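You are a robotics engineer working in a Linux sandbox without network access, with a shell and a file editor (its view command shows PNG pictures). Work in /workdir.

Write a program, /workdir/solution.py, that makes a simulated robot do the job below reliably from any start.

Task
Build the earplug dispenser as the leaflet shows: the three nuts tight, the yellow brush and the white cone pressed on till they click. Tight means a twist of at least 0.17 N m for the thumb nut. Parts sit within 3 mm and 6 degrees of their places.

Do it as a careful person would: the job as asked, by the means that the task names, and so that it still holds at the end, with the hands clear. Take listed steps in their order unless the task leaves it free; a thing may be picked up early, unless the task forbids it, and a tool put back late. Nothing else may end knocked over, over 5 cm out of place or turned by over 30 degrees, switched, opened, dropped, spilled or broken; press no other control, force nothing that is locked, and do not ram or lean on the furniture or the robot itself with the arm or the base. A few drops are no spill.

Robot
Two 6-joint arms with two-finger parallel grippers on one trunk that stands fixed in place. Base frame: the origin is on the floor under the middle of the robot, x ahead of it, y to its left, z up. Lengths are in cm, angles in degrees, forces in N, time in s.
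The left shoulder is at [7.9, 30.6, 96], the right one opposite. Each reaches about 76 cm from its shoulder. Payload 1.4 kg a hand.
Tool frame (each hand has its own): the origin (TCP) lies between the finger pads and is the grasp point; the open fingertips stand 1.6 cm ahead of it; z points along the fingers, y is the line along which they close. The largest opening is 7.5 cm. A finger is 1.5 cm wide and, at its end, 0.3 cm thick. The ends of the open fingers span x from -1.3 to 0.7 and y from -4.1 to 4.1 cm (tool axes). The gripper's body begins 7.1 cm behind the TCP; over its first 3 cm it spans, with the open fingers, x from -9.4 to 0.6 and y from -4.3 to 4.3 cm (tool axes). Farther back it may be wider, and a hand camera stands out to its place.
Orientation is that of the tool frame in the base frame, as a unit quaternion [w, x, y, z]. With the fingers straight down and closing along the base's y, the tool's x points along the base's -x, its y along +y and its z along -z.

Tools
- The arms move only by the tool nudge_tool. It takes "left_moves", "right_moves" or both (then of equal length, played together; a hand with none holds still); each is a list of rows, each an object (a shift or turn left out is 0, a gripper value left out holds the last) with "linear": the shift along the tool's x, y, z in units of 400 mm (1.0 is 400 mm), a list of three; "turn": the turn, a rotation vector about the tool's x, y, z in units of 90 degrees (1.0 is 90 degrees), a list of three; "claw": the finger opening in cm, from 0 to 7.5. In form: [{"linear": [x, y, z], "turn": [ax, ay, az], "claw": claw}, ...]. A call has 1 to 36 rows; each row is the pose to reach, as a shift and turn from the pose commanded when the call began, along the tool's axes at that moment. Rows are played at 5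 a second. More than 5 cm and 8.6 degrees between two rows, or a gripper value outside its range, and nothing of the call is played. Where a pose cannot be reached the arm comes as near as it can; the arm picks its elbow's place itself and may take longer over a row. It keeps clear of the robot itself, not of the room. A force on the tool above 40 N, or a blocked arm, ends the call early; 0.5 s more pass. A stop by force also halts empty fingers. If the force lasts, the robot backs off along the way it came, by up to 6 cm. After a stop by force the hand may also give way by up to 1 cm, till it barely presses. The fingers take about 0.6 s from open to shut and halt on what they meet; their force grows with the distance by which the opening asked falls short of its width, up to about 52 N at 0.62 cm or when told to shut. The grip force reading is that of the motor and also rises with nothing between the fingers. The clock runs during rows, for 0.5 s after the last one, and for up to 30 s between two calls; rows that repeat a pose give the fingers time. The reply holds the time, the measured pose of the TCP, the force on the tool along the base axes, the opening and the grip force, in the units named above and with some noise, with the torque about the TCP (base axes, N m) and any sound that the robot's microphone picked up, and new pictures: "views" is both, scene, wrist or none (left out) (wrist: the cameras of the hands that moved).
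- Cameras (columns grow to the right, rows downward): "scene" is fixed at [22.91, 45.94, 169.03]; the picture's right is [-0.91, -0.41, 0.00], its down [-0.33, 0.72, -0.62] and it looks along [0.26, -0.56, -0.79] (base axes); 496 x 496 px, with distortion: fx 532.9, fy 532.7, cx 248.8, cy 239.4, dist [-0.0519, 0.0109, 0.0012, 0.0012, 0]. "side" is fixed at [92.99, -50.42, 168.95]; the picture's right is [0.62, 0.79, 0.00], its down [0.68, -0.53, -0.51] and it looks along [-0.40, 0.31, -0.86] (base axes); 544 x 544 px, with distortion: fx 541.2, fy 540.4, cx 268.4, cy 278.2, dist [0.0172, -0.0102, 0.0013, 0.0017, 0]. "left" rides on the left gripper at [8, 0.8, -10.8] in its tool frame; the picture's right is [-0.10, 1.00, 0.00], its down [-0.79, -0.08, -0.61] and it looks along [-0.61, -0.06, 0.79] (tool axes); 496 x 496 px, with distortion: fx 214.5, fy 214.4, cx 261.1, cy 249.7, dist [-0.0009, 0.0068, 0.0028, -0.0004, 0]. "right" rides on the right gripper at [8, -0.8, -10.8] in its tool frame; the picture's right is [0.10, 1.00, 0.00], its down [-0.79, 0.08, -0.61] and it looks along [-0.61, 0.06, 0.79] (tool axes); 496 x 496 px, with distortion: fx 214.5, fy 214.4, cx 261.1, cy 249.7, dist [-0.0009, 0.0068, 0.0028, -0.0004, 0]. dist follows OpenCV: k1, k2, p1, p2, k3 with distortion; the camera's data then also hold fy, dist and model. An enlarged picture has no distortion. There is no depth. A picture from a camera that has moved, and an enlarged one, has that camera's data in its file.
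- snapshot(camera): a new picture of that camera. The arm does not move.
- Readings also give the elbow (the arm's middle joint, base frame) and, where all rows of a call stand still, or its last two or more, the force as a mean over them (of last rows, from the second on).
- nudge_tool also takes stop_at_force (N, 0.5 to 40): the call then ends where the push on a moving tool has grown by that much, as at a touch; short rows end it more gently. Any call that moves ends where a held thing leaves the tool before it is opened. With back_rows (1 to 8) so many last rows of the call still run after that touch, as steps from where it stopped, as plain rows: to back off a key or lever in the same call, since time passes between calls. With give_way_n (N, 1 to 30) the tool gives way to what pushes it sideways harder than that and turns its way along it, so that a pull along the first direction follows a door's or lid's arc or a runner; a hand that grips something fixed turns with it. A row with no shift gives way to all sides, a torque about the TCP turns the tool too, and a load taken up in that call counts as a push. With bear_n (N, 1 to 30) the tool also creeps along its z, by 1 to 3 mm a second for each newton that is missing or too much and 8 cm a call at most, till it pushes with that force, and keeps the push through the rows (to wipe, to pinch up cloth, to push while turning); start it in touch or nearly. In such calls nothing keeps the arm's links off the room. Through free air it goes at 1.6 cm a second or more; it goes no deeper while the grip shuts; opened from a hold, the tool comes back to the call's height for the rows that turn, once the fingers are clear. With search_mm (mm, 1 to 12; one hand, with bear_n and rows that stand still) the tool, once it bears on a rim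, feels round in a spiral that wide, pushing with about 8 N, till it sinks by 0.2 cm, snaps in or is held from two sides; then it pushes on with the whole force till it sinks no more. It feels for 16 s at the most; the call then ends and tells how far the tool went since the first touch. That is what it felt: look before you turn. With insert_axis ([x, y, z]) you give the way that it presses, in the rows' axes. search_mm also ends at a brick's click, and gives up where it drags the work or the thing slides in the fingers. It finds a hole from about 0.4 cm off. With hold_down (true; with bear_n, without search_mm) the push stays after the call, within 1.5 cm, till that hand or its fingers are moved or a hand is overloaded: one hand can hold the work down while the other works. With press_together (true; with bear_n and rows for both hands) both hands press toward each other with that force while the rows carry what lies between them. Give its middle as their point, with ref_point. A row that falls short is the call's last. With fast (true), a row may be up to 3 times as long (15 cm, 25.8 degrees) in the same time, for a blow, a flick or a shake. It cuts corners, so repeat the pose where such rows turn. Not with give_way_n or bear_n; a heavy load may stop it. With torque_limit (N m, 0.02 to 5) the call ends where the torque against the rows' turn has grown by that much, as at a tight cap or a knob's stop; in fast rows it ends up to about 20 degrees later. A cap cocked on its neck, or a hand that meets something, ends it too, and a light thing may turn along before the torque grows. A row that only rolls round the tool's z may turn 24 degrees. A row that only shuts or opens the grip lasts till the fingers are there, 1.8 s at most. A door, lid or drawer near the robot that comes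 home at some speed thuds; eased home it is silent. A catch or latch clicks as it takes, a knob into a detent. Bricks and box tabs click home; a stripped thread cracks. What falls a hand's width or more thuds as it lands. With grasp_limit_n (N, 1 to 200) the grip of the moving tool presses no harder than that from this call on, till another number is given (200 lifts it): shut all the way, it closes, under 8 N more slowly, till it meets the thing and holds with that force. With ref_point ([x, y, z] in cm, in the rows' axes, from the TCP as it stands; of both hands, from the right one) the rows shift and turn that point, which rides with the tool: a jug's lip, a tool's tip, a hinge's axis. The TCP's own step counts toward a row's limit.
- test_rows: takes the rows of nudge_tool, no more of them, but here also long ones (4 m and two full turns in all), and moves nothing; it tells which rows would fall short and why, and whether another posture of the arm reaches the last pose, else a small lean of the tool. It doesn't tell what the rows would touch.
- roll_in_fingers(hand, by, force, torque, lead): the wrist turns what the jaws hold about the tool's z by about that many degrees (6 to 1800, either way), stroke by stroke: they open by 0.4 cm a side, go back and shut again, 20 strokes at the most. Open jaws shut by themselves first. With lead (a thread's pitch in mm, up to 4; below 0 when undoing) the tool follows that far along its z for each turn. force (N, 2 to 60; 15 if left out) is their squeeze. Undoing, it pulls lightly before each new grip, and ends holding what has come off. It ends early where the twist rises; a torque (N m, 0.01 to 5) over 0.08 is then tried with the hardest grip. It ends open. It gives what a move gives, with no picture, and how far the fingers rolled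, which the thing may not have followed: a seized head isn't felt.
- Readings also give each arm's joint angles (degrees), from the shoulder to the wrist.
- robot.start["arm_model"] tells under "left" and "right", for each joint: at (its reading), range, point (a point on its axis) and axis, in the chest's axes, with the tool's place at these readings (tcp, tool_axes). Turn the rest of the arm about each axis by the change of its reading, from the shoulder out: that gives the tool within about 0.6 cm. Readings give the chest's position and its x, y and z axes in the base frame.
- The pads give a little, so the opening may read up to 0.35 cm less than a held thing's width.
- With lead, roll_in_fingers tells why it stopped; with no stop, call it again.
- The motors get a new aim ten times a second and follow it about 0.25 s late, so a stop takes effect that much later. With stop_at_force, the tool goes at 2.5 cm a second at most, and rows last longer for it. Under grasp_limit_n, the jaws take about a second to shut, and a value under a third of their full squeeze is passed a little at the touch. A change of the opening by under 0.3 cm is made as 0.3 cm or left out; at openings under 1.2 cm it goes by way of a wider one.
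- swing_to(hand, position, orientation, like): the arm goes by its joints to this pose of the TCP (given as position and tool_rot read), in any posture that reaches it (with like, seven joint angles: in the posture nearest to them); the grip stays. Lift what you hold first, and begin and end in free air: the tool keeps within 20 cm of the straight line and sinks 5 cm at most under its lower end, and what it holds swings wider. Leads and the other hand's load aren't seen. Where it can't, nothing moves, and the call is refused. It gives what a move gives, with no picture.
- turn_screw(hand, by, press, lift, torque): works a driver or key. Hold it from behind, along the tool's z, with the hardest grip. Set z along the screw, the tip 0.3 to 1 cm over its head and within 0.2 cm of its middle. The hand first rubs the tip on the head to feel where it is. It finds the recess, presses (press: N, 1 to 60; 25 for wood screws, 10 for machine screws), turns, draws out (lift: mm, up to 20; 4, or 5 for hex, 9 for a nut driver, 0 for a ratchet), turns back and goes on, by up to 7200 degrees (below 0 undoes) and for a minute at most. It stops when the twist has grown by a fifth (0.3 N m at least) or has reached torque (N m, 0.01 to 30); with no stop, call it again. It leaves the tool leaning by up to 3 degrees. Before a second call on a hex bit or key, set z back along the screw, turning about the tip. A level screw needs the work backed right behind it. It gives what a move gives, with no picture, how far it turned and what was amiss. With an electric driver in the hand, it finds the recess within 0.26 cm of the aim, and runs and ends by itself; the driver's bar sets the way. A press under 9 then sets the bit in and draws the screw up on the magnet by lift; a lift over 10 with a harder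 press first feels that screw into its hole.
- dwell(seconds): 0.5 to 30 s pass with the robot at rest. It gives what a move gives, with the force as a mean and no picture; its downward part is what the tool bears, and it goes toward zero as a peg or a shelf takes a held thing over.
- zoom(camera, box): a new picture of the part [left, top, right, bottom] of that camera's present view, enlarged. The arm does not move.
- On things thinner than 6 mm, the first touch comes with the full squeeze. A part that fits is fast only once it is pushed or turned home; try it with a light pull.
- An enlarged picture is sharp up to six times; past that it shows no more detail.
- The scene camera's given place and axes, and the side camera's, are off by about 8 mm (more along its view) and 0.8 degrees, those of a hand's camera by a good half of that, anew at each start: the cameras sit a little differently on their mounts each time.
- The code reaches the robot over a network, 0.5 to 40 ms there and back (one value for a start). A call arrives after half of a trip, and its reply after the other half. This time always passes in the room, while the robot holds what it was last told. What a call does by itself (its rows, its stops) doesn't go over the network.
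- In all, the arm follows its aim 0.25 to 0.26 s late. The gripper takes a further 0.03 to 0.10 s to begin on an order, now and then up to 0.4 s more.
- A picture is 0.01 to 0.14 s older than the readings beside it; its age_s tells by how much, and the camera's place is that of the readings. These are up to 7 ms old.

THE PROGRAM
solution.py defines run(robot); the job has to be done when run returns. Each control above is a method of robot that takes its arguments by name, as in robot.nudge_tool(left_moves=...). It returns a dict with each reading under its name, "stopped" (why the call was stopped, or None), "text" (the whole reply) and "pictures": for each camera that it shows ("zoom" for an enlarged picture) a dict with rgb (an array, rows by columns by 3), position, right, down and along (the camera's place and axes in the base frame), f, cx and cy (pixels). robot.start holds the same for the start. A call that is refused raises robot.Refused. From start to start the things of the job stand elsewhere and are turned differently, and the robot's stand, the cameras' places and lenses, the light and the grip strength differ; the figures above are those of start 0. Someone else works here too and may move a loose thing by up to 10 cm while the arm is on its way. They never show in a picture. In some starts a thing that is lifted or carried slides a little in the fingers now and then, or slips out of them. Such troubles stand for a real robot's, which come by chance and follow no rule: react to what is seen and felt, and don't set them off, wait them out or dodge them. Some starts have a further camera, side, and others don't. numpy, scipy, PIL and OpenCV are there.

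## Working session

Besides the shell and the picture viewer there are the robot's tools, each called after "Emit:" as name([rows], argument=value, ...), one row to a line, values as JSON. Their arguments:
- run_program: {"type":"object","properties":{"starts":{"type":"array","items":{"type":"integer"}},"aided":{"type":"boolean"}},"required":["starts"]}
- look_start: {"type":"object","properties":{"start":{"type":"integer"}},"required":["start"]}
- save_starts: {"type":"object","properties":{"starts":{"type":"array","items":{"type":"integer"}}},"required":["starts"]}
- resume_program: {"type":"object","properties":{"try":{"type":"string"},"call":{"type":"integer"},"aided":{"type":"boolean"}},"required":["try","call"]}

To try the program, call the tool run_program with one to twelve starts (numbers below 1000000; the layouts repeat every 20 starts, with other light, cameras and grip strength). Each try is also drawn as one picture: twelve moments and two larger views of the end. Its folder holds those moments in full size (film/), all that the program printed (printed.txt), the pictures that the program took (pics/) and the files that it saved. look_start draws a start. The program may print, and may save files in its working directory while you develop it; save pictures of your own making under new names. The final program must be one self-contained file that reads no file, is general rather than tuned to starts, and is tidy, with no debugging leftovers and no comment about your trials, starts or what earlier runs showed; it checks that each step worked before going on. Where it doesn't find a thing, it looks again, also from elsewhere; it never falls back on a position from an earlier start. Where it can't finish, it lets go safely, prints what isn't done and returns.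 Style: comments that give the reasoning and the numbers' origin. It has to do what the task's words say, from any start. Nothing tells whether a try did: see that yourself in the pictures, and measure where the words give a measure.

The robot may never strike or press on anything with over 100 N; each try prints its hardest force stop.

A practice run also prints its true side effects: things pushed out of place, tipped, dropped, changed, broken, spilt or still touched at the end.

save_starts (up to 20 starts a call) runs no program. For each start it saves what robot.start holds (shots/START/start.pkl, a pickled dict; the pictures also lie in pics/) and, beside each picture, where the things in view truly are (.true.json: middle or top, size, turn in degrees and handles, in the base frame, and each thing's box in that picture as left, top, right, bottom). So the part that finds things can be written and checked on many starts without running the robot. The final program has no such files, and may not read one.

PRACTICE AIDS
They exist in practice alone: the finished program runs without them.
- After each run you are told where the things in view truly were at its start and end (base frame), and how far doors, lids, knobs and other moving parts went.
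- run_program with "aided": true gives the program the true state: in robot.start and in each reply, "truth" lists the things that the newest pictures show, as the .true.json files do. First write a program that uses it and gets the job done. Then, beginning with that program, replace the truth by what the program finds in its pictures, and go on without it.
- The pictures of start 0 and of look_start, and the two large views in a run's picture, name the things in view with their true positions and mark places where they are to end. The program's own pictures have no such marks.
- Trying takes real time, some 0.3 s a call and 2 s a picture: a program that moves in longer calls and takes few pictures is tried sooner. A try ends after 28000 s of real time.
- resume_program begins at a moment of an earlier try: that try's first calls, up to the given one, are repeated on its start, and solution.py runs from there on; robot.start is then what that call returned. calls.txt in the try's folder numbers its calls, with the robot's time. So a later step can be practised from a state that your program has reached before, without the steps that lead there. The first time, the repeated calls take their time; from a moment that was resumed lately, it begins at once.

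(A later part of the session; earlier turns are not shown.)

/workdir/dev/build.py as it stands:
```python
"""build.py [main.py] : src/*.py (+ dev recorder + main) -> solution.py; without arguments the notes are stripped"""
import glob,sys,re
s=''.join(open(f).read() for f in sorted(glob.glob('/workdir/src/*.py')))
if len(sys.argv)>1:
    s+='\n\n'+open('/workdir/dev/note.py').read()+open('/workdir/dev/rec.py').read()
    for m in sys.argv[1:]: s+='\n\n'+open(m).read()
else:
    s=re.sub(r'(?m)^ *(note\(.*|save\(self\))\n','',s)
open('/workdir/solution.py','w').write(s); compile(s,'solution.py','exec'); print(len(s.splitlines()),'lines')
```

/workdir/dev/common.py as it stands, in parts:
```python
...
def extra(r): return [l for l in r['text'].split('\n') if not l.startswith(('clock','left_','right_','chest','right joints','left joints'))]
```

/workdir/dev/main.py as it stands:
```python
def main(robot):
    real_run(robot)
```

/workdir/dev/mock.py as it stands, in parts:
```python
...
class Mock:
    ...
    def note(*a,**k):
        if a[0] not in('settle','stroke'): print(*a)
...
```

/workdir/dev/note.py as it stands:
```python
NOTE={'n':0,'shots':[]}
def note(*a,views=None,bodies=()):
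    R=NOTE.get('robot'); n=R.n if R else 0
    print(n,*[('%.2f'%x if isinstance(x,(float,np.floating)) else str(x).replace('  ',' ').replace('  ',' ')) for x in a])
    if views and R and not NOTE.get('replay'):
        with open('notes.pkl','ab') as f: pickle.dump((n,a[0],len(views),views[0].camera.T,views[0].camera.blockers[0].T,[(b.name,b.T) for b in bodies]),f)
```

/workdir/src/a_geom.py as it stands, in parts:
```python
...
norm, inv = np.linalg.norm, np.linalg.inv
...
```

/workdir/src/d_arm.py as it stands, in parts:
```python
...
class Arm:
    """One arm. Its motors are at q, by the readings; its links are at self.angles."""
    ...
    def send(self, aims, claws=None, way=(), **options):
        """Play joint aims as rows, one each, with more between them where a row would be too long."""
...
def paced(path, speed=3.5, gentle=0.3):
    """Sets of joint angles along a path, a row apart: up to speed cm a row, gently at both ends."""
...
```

```bash
cd /workdir/dev; cat > m_chat.py <<'E'
def main(robot):
    A=Arm(robot,'right',np.eye(4))
    def shot():
        p=robot.zoom(camera='left',box=[120,0,370,250])['pictures']['zoom']
        return cv2.cvtColor(np.ascontiguousarray(p['rgb']),cv2.COLOR_RGB2GRAY)[:400]
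    ref=shot(); sift=cv2.SIFT_create(contrastThreshold=0.01); k0,d0=sift.detectAndCompute(ref,None)
    def shift(tag,r):
        k,d=sift.detectAndCompute(shot(),None); M=[a for a,b in cv2.BFMatcher().knnMatch(d0,d,2) if a.distance<0.7*b.distance]
        s=np.median([np.subtract(k[m.trainIdx].pt,k0[m.queryIdx].pt) for m in M],0) if M else None
        note(tag,A.aim,'->',A.q,'shift',s,len(M),r['clock'],extra(r))
        if s is None or norm(s)>2: robot.dwell(seconds=5)
    def Q(j3,dz=10,w=(5,-20),j1=-1.4):
        j2=79.3-(j3+57.3)*0.5-dz; return np.array((j1,j2,j3,39.6-j2-j3,*w))
    def go(q,speed=4,hold=3): return A.send(list(paced(np.linspace(A.aim,q,12),speed))+[q]*hold)
    go(np.array((-0.4,30,-20,50,1,0.6)))
    for j3 in (-30,-45,-50,-54,-57,-60,-63):
        shift('step',go(Q(j3),hold=10))
    for j3 in (-50,-54,-57,-60,-63):
        go(Q(j3,22)); robot.dwell(seconds=5); shift('down',go(Q(j3,8),1))
    for j3 in (-57,-63):
        go(Q(j3,22,(0,0))); robot.dwell(seconds=5); shift('down00',go(Q(j3,8,(0,0)),1))
    for j3 in (-54,-63):
        go(Q(-10,20)); robot.dwell(seconds=5); shift('fast',go(Q(j3)))
E
cd ..; python dev/build.py dev/common.py dev/m_chat.py
```

```text
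2337 lines
```

Emit:
run_program(starts=[199,195], aided=true)

```text
start 199: the program ran to its end; ended at 147 s after 55 calls; force stops 0; side effects: none; picture: runs/037_start199/film.png
truly, at the start (base frame, cm): catch cup middle [46.5, 3.0, 76.4], turned -90.0 degrees; long sleeve middle [40.0, 11.4, 76.2], turned -80.0 degrees; long sleeve middle [59.5, 30.7, 76.2], turned -52.0 degrees; long sleeve middle [67.8, 29.1, 76.2], turned 72.0 degrees; axle plate middle [62.6, 7.0, 77.1], turned -90.0 degrees; glide ring middle [54.0, 20.5, 76.2], turned -90.0 degrees; dosing wheel middle [65.0, 20.0, 77.5], turned -90.0 degrees; short sleeve middle [47.3, -14.8, 76.6], turned 116.0 degrees; short sleeve middle [46.2, -19.9, 76.6], turned 8.0 degrees; short sleeve middle [53.6, -35.7, 76.6], turned -113.0 degrees; collar plate middle [62.6, -30.5, 76.0], turned -90.0 degrees; hopper tube middle [66.4, -51.3, 78.9], turned -49.0 degrees; hopper lid middle [55.0, -44.5, 76.6], turned -90.0 degrees; sign card middle [45.0, -6.5, 77.2], turned -90.0 degrees; thumb nut middle [39.8, -18.5, 74.8], turned 165.0 degrees; thumb nut middle [74.0, -31.3, 74.8], turned 6.0 degrees
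truly, at the end (base frame, cm): catch cup middle [46.5, 3.0, 76.4], turned -90.0 degrees; long sleeve middle [40.0, 11.4, 76.2], turned -80.0 degrees; long sleeve middle [59.5, 30.7, 76.2], turned -52.0 degrees; long sleeve middle [67.8, 29.1, 76.2], turned 72.0 degrees; axle plate middle [62.6, 7.0, 77.1], turned -90.0 degrees; glide ring middle [54.0, 20.5, 76.2], turned -90.0 degrees; dosing wheel middle [65.0, 20.0, 77.5], turned -90.0 degrees; short sleeve middle [47.3, -14.8, 76.6], turned 116.0 degrees; short sleeve middle [46.2, -19.9, 76.6], turned 8.0 degrees; short sleeve middle [53.6, -35.7, 76.6], turned -113.0 degrees; collar plate middle [62.6, -30.5, 76.0], turned -90.0 degrees; hopper tube middle [66.4, -51.3, 78.9], turned -49.0 degrees; hopper lid middle [55.0, -44.5, 76.6], turned -90.0 degrees; sign card middle [45.0, -6.5, 77.2], turned -90.0 degrees; thumb nut middle [39.8, -18.5, 74.8], turned 165.0 degrees; thumb nut middle [74.0, -31.3, 74.8], turned 6.0 degrees
 real 144 {'swing_to': (3, 2), 'zoom': (17, 18), 'nudge_tool': (26, 85), 'dwell': (9, 38)}

start 195: the program ran to its end; ended at 143 s after 53 calls; force stops 0; side effects: none; picture: runs/037_start195/film.png
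truly, at the start (base frame, cm): catch cup middle [46.5, -2.0, 76.4], turned -90.0 degrees; long sleeve middle [47.6, -8.6, 77.3], turned -125.0 degrees; long sleeve middle [48.2, 25.0, 76.2], turned 167.0 degrees; long sleeve middle [42.1, 19.2, 77.3], turned 33.0 degrees; axle plate middle [62.6, 2.0, 77.1], turned -90.0 degrees; glide ring middle [54.0, 15.5, 76.2], turned -90.0 degrees; dosing wheel middle [65.0, 15.0, 77.5], turned -90.0 degrees; short sleeve middle [74.8, -22.1, 75.5], turned -104.0 degrees; short sleeve middle [47.0, -19.4, 76.6], turned -20.0 degrees; short sleeve middle [50.5, -40.5, 76.6], turned -90.0 degrees; collar plate middle [62.6, -35.5, 76.0], turned -90.0 degrees; hopper tube middle [75.7, -47.3, 78.5], turned 166.0 degrees; hopper lid middle [56.4, -54.0, 76.6], turned 0.0 degrees; sign card middle [45.0, -11.5, 77.2], turned -90.0 degrees; thumb nut middle [45.7, -24.3, 75.9], turned 43.0 degrees; thumb nut middle [44.8, -35.5, 75.9], turned -90.0 degrees
truly, at the end (base frame, cm): catch cup middle [46.5, -2.0, 76.4], turned -90.0 degrees; long sleeve middle [47.6, -8.6, 77.3], turned -125.0 degrees; long sleeve middle [48.2, 25.0, 76.2], turned 167.0 degrees; long sleeve middle [42.1, 19.2, 77.3], turned 33.0 degrees; axle plate middle [62.6, 2.0, 77.1], turned -90.0 degrees; glide ring middle [54.0, 15.5, 76.2], turned -90.0 degrees; dosing wheel middle [65.0, 15.0, 77.5], turned -90.0 degrees; short sleeve middle [74.8, -22.1, 75.5], turned -104.0 degrees; short sleeve middle [47.0, -19.4, 76.6], turned -20.0 degrees; short sleeve middle [50.5, -40.5, 76.6], turned -90.0 degrees; collar plate middle [62.6, -35.5, 76.0], turned -90.0 degrees; hopper tube middle [75.7, -47.3, 78.5], turned 166.0 degrees; hopper lid middle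 [56.4, -54.0, 76.6], turned 0.0 degrees; sign card middle [45.0, -11.5, 77.2], turned -90.0 degrees; thumb nut middle [45.7, -24.3, 75.9], turned 43.0 degrees; thumb nut middle [44.8, -35.5, 75.9], turned -90.0 degrees
 real 141 {'swing_to': (1, 1), 'zoom': (17, 18), 'nudge_tool': (26, 82), 'dwell': (9, 39)}
```

```bash
cd /workdir; for s in 199 195; do cut -c1-200 runs/037_start$s/log.txt | sed 's/\[\([^]]*\)\] ->/ ->/' ; done
```

```text
5 step  -> [ -1.2 54.37 -29.64 15.88 4.01 -19.2 ] shift [0.04 0.01] 65 9.80 []
7 step  -> [ -1.18 61.27 -43.89 19.9 4. -19.2 ] shift [-0.04 -0.08] 69 13.60 []
9 step  -> [ -1.2 64.1 -50.11 22.9 3.99 -19.2 ] shift [ 0.12 -0.07] 72 16.60 []
11 step  -> [ -1.22 65.87 -53.64 24.76 4.01 -19.2 ] shift [ 0.05 -0.1 ] 81 19.60 []
13 step  -> [ -1.23 67.69 -57.29 26.63 4.01 -19.2 ] shift [ 0.07 -0.07] 72 22.60 []
15 step  -> [ -1.24 70.47 -61.41 29.52 3.99 -19.3 ] shift [ 0.05 -0.08] 71 25.60 []
17 step  -> [ -1.25 71.98 -63.11 31.07 4.01 -19.3 ] shift [ 0.02 -0.06] 66 28.60 []
21 down  -> [ -1.3 66.29 -51.93 23.7 4.1 -19.3 ] shift [-0.03 -0.05] 80 41.70 []
25 down  -> [ -1.28 67.71 -54.8 25.1 4.1 -19.3 ] shift [-0.17 -0.18] 80 54.80 []
29 down  -> [ -1.3 69.56 -58.13 26.99 4.1 -19.4 ] shift [ 0.09 -0.1 ] 63 67.80 []
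33 down  -> [ -1.31 71. -61.09 28.2 4.2 -19.4 ] shift [ 0.09 -0.03] 72 80.80 []
37 down  -> [ -1.33 72.97 -64.12 29.82 4.18 -19.4 ] shift [-0.03 0.02] 71 93.80 []
41 down00  -> [ -1.39 68.63 -56.7 26.1 1.09 -0.9 ] shift [ 0.01 -0.24] 69 106.90 []
45 down00  -> [ -1.33 72.67 -63.91 29.68 0.98 -0.9 ] shift [ 0.09 -0.02] 67 119.90 []
46 STOP ['stops so far: 1', 'stopped in row 15 (right hand): the arm was blocked; the commanded pose is now the measured one']
50 fast  -> [ -1.34 67.02 -55.21 26.99 3.99 -19.2 ] shift [0.05 0.06] 69 133.40 ['stops so far: 1']
53 STOP ['stops so far: 2', 'stopped in row 13 (right hand): the arm was blocked; the commanded pose is now the measured one']
55 fast  -> [ -1.32 77.13 -65.14 33.95 3.88 -19.1 ] shift [ 0.06 -0.11] 72 145.80 ['stops so far: 2', 'stopped in row 13 (right hand): the arm was blocked; the c
5 step  -> [ -1.31 54.03 -29.22 16.07 4.18 -19.41] shift [-0.04 0.03] 59 9.30 []
7 step  -> [ -1.31 61.17 -43.44 19.88 4.2 -19.4 ] shift [-0.06 -0.02] 62 13.10 []
9 step  -> [ -1.32 63.6 -48.2 22.21 4.2 -19.4 ] shift [ 0.02 -0.13] 52 16.10 []
11 step  -> [ -1.29 65.62 -52.18 24.19 4.2 -19.4 ] shift [-0.05 -0.09] 50 19.10 []
13 step  -> [ -1.33 67.48 -55.93 26.1 4.19 -19.4 ] shift [-0.03 -0.01] 52 22.10 []
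15 step  -> [ -1.32 68.69 -58.38 27.33 4.19 -19.4 ] shift [-0.02 -0.1 ] 46 25.10 []
17 step  -> [ -1.32 70.27 -62.31 28.91 4.29 -19.4 ] shift [-0.03 -0.05] 54 28.10 []
21 down  -> [ -1.37 65.52 -50.5 23.1 4.3 -19.5 ] shift [-0.1 -0.08] 53 41.10 []
25 down  -> [ -1.33 67.64 -53.72 25.19 4.31 -19.5 ] shift [-0.09 -0.08] 62 54.10 []
29 down  -> [ -1.33 69.32 -56.93 26.87 4.38 -19.51] shift [-0.15 -0.15] 53 67.10 []
33 down  -> [ -1.41 70.34 -59.37 27.92 4.41 -19.6 ] shift [-0.11 -0.23] 52 80.10 []
37 down  -> [ -1.35 71.6 -62.01 29.1 4.4 -19.6 ] shift [-0.09 -0.3 ] 46 93.10 []
41 down00  -> [ -1.43 68.97 -56.37 26.33 1.01 -0.6 ] shift [-0.1 -0.15] 62 106.00 []
45 down00  -> [ -1.41 71.92 -62.8 29.77 0.91 -0.6 ] shift [-0.17 -0.25] 45 119.00 []
49 fast  -> [ -1.4 65.58 -51.99 24.32 4.29 -19. ] shift [-0.08 -0.25] 56 131.20 []
53 fast  -> [ -1.43 69.71 -62.78 28.5 4.31 -19.2 ] shift [-0.27 -0.15] 49 143.00 []
```

```bash
cd /workdir && ls && wc -l src/*.py && cat src/g_plan.py
```

```text
dev
pics
runs
shots
solution.py
src
start0
   276 src/a_geom.py
   136 src/b_parts.py
   259 src/c_vision.py
   345 src/d_arm.py
   242 src/e_find.py
   122 src/f_room.py
   193 src/g_plan.py
   203 src/h_look.py
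   236 src/i_job.py
   249 src/j_build.py
  2261 total


# ---------------------------------------------------------------- planning grasps
# The jaws always close across a part's axis. A grasp has to suit both the place where the part
# lies and the place where it goes; where none does, the part is set down on the board between
# two grasps, which also hands it from one arm to the other. Costs are plain numbers: about 1
# for something that is a little awkward.

REGRASP = 4.0
CONTACTS = [(PAD, 0.0), (np.array([0.15, 0, 1.25]), 0.6), (np.array([-0.3, 0, 1.25]), 0.6)]
ROOMS = [(1.6, 1, 0.0), (0.8, 1, 0.5), (0.4, 0, 2.5)]  # how much wider than a part the jaws open, margin, cost
SPUN = np.array([pose(R=rot(UP * spin)) for spin in range(0, 360, 5)])


@lru_cache(None)
def grasps(kind):
    """Poses of the tool in a part's frame, and the cost of each."""
    points, found = np.r_[finger_points(kind.width + 0.6, kind.width + 0.7), BODY_POINTS, CAMERA_POINTS["right"]], []
    tilts = np.r_[-30:83:4] if kind.keyed else np.unique(np.r_[-180:180:4, 46:76:2, 49:60])  # far off, each degree counts
    across = pose(R=rot(UP * 90))  # the only way to take the card
    spins = SPUN[:kind.spins // 5] if kind.keyed and kind is not CARD else [across]
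    # A wall is taken where it crosses the fingers, which is farther back the flatter they lie.
    contacts = CONTACTS + [(np.array([0.15, 0, z]), 0.6) for z in (0.5, 0.0) if kind is TUBE]
    for tilt, (contact, cost), height, offset in product(tilts, contacts, kind.heights, {kind.offset, -kind.offset}):
        R = attitude(0, tilt)
        grasp = pose((0, offset, height) - R @ contact, R)
        if kind.shape.distance(apply(across @ grasp, points)).min() > 0.08:
            cost += 0.3 * kind.heights.index(height) + 1.5 * (height > kind.height + 0.05)  # held by the pads' corners only
            found += [(spin @ grasp, cost) for spin in spins]
    return tuple(map(np.array, zip(*found)))


def aliases(kind, T):
    """The poses in which a part stands as it does at T."""
    same = SPUN[::kind.spins // 5] if kind.keyed else SPUN
    if kind.flips:
        same = np.r_[same, same @ pose(UP * kind.height, rot((180, 0, 0)))]
    return T @ same


def raised(T, height):
    return pose(UP * height) @ T


def trunk_clearance(arm, hands):
    """How far each hand is from where the robot refuses to go. Balls, box and post were fitted to test_rows' answers."""
    balls = np.array([(0, 0, 0, 6), (9, 0, -11, 4), (-4.4, 4, -8, 6), (-4.4, -4, -8, 6), (-4.4, 0, -16.6, 6)])
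    placed = pose(SHOULDERS[arm.side]) @ inv(arm.shoulder) @ hands @ np.c_[balls[:, :3], np.ones(len(balls))].T
    x, y, z = placed[..., 0, :], np.abs(placed[..., 1, :]), placed[..., 2, :]
    trunk, post = norm(np.array([x - 14, y - 40, z - 88]).clip(0), axis=0), np.hypot(x - 6, y - 30) - 3
    return (np.minimum(trunk, post) - balls[:, 3]).min(-1)


def strain(arm, hands, short=0.0):
    """The cost of reaching each hand: a stretched arm lands less exactly, and joints need some play left.

    It is infinite where the arm falls short by more than so many cm."""
    q, beyond = arm.solve(hands)
    left, clearance = np.minimum(q - LOW, HIGH - q).min(-1), trunk_clearance(arm, hands)
    cost = (((beyond + 7.3) / 5).clip(0) ** 2 + (1.7 * beyond + 2.7).clip(0) ** 2 + ((15 - left) / 12).clip(0) ** 2
            + ((5 - clearance) / 2).clip(0) ** 2 + (q[..., 4] / 75) ** 2 + (q[..., 5] / 150) ** 2)
    return np.where((beyond < short) & (left > 2) & (clearance > 1.5), cost, np.inf)


def crowding(arm, hands, relief):
    """The cost of passing closely over things."""
    return np.interp(relief.body_depth(arm, hands), (-2, -0.4, -0.15), (0, 1, 2.5))


def hold_costs(arm, kind, options, relief, lift):
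    """For each grasp and each of these poses: the cost of holding a part there and of lifting it."""
    hands = options @ grasps(kind)[0][:, None]
    cost = np.full(hands.shape[:2], np.inf)
    some = hands[..., 2, 2] < 0.1
    cost[some] = strain(arm, hands[some])
    some = np.isfinite(cost)
    cost[some] += np.where(relief.depth(hands[some], CAMERA_POINTS[arm.side], 1) < 0, 0, np.inf)  # the camera rules out most
    some = np.isfinite(cost)
    hands = hands[some]
    cramped = np.full(len(hands), np.inf)
    for gap, margin, price in ROOMS:
        rest = np.isinf(cramped)
        cramped[rest] = np.where(relief.fits(arm, hands[rest], kind.width, gap, margin), price, np.inf)
    cost[some] = (np.maximum(cost[some], strain(arm, raised(hands, lift), 0.35)) + cramped + crowding(arm, hands, relief)
                  + 2.5 * relief.depth(raised(hands, lift - 2.5), SIGHT_LINE, 0).clip(0, 1))
    return cost


def holds(arm, kind, options, relief, lift=4.0, extra=0.0):
    """For each grasp: the least cost of holding a part at one of these poses, and that pose."""
    cost = hold_costs(arm, kind, options, relief, lift) + extra
    return cost.min(1), options[cost.argmin(1)]


def resting_places(kind, relief, count):
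    """Poses on free parts of the board in which a part can be set down."""
    clear = kind.size + 0.6
    cells = np.array([(x, y, 0.0) for x in range(-18, 10) for y in range(-36, 37)])
    cells = cells[within(cells, BOARD_X, BOARD_Y, -clear)]
    disc = np.array([r * heading(a) for r in np.linspace(0, clear, 6) for a in range(0, 360, 15)])
    cells = cells[relief.depth(poses(cells, np.eye(3)), disc) < 0.05]
    return spaced(cells, count) if len(cells) else []


def easy_place(arm, start, relief):
    """The pose in which to set the held part down for another try: upright on the board, or else where it was taken."""
    kind = arm.held.kind
    spots = [] if kind is CARD else resting_places(kind, relief, 20)
    options = np.concatenate([[start]] + [aliases(kind, pose(spot)) for spot in spots])
    hands = options @ inv(arm.taken)
    cost = strain(arm, hands) + crowding(arm, hands, relief) + (np.arange(len(hands)) == 0)
    return options[np.where(relief.fits(arm, hands, kind.width, 0.8, 1), cost, np.inf).argmin()]


def picks(arm, part, relief):
    """As holds, where a part lies. A small one may be taken with sloping jaws, which right it as they close."""
    kind, options = part.kind, aliases(part.kind, part.T)
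    cost, starts = holds(arm, kind, options, relief)
    if cost.min() > 2 and kind.size < 2.6 and not kind.keyed:
        for slope in (-7, 7, -14, 14, -21, 21):
            over = max(kind.heights) + kind.width / 2 * np.tan(np.radians(abs(slope))) - kind.height  # the upper pad
            lean = pose(UP * (kind.heights[0] - max(over - 0.05, 0)), rot((0, slope, 0))) @ pose(-UP * kind.heights[0])
            other, leaning = holds(arm, kind, options @ lean, relief, extra=(slope / 9) ** 2)
            better = other < cost
            cost[better], starts[better] = other[better], leaning[better]
    return cost, starts


class Leg:
    """One carry: an arm takes a part with the grasp that is best for the pick and for what lies ahead."""

    def __init__(self, arm, part, pick, ahead):
        self.arm, self.part, self.ahead = arm, part, ahead
        k = (pick[0] + ahead[0]).argmin()
        self.cost, self.grasp = pick[0][k] + ahead[0][k], grasps(part.kind)[0][k]
        self.start, self.goal, self.last = pick[1][k], ahead[1][k].copy(), ahead[2][k]


def plan(bench, parts, place, spoilt=()):
    """The first leg of the cheapest way to bring one of these like parts to its place on the base."""
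    kind, relief, place = parts[0].kind, bench.relief(), bench.base.T @ pose(place)
    tools, base = grasps(kind)
    for tool in spoilt:  # a grasp like one that went wrong costs more
        base = base + 1.5 * np.exp(-(norm(tools[:, :3, 2] - tool[:3, 2], axis=1) / 0.2) ** 2)
    goals = np.concatenate([aliases(kind, raised(place, h)) for h in np.unique(np.linspace(0, kind.fall, 4))])
    # For each arm and grasp: the cost of all that is still to do, where the leg ends and whether it is the last.
    ahead = {}
    for arm in bench.arms:
        cost, ends = holds(arm, kind, goals, relief, kind.entry + 1.5, 0.4 * ((goals @ (*kind.middle, 1))[:, 2]
                                                                             - apply(place, kind.middle)[2]))
        if kind in (BRUSH, CONE):  # the steeper the fingers, the less a hard push bends the wrist
            cost += 3 * (1 + tools[:, 2, 2])
        ahead[arm] = (2 * cost + base, ends, np.ones(len(base), bool))
    ways = [(arm, part, picks(arm, part, room)) for part in parts for room in [bench.relief(part)] for arm in bench.arms]
    stops = []
    for regrasps in range(4):
        best = min((Leg(arm, part, pick, ahead[arm]) for arm, part, pick in ways), key=lambda leg: leg.cost)
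        least = min(rest.min() for rest, _, _ in ahead.values()) + min(pick[0].min() for _, _, pick in ways)
        if best.cost <= least + REGRASP * (2 * regrasps + 1) or regrasps == 3:
            return best
        if regrasps < 2:  # upright places first; lying ones only where those don't help
            room = bench.relief(best.part if len(parts) == 1 else None)
            for tilt in kind.rests[1:] if regrasps else [0]:
                yaws = range(0, 180 if kind.flips else 360, 30) if tilt else range(0, kind.spins if kind.keyed else 1, 45)
                for spot, yaw in product(resting_places(kind, room, 12 if tilt or kind.keyed else 20), yaws):
                    R = rot(UP * yaw) @ rot((0, tilt, 0))
                    T = pose(spot - UP * (kind.corners @ R[2]).min(), R)
                    stops.append({arm: holds(arm, kind, aliases(kind, T), room) for arm in bench.arms})
        values = [REGRASP + min((stop[arm][0] + ahead[arm][0]).min() for arm in bench.arms) for stop in stops]
        for (stop, value), arm in product(zip(stops, values), bench.arms):
            rest, ends, last = ahead[arm]
            total = stop[arm][0] + base + value
            better = total < rest
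            rest[better], ends[better], last[better] = total[better], stop[arm][1][better], False


def widest_sweep(arm, T, relief):
    """The worth and the hands of the longest easy stroke that turns a nut at T clockwise."""
    tools, base = grasps(NUT)
    options = (T @ SPUN)[::-1]
    costs, hands = hold_costs(arm, NUT, options, relief, 1.5), options @ tools[:, None]
    some = np.isfinite(costs)
    costs[some] += np.where((relief.body_depth(arm, hands[some]) > -0.8) | (strain(arm, hands[some]) > 2), np.inf, 0)
    # The fingertips cover the nut's head and no more, which keeps them off the collar beside it.
    costs[np.abs(tools[:, 2] @ (0.5, 0, 1.6, 1) - 0.75) > 0.12] = np.inf
    costs = np.tile(costs, 2)
    best = (-np.inf, None)
    for tool, price, row in zip(tools, base, costs):
        for run in np.split(np.arange(len(row)), np.flatnonzero(np.diff(row < 4)) + 1):
            worth = (1 - row[run] / 6).sum() * (1 - price / 3)
            if worth > best[0]:
                best = (worth, options[run[1:-1] % len(options)] @ tool)
    return best
```

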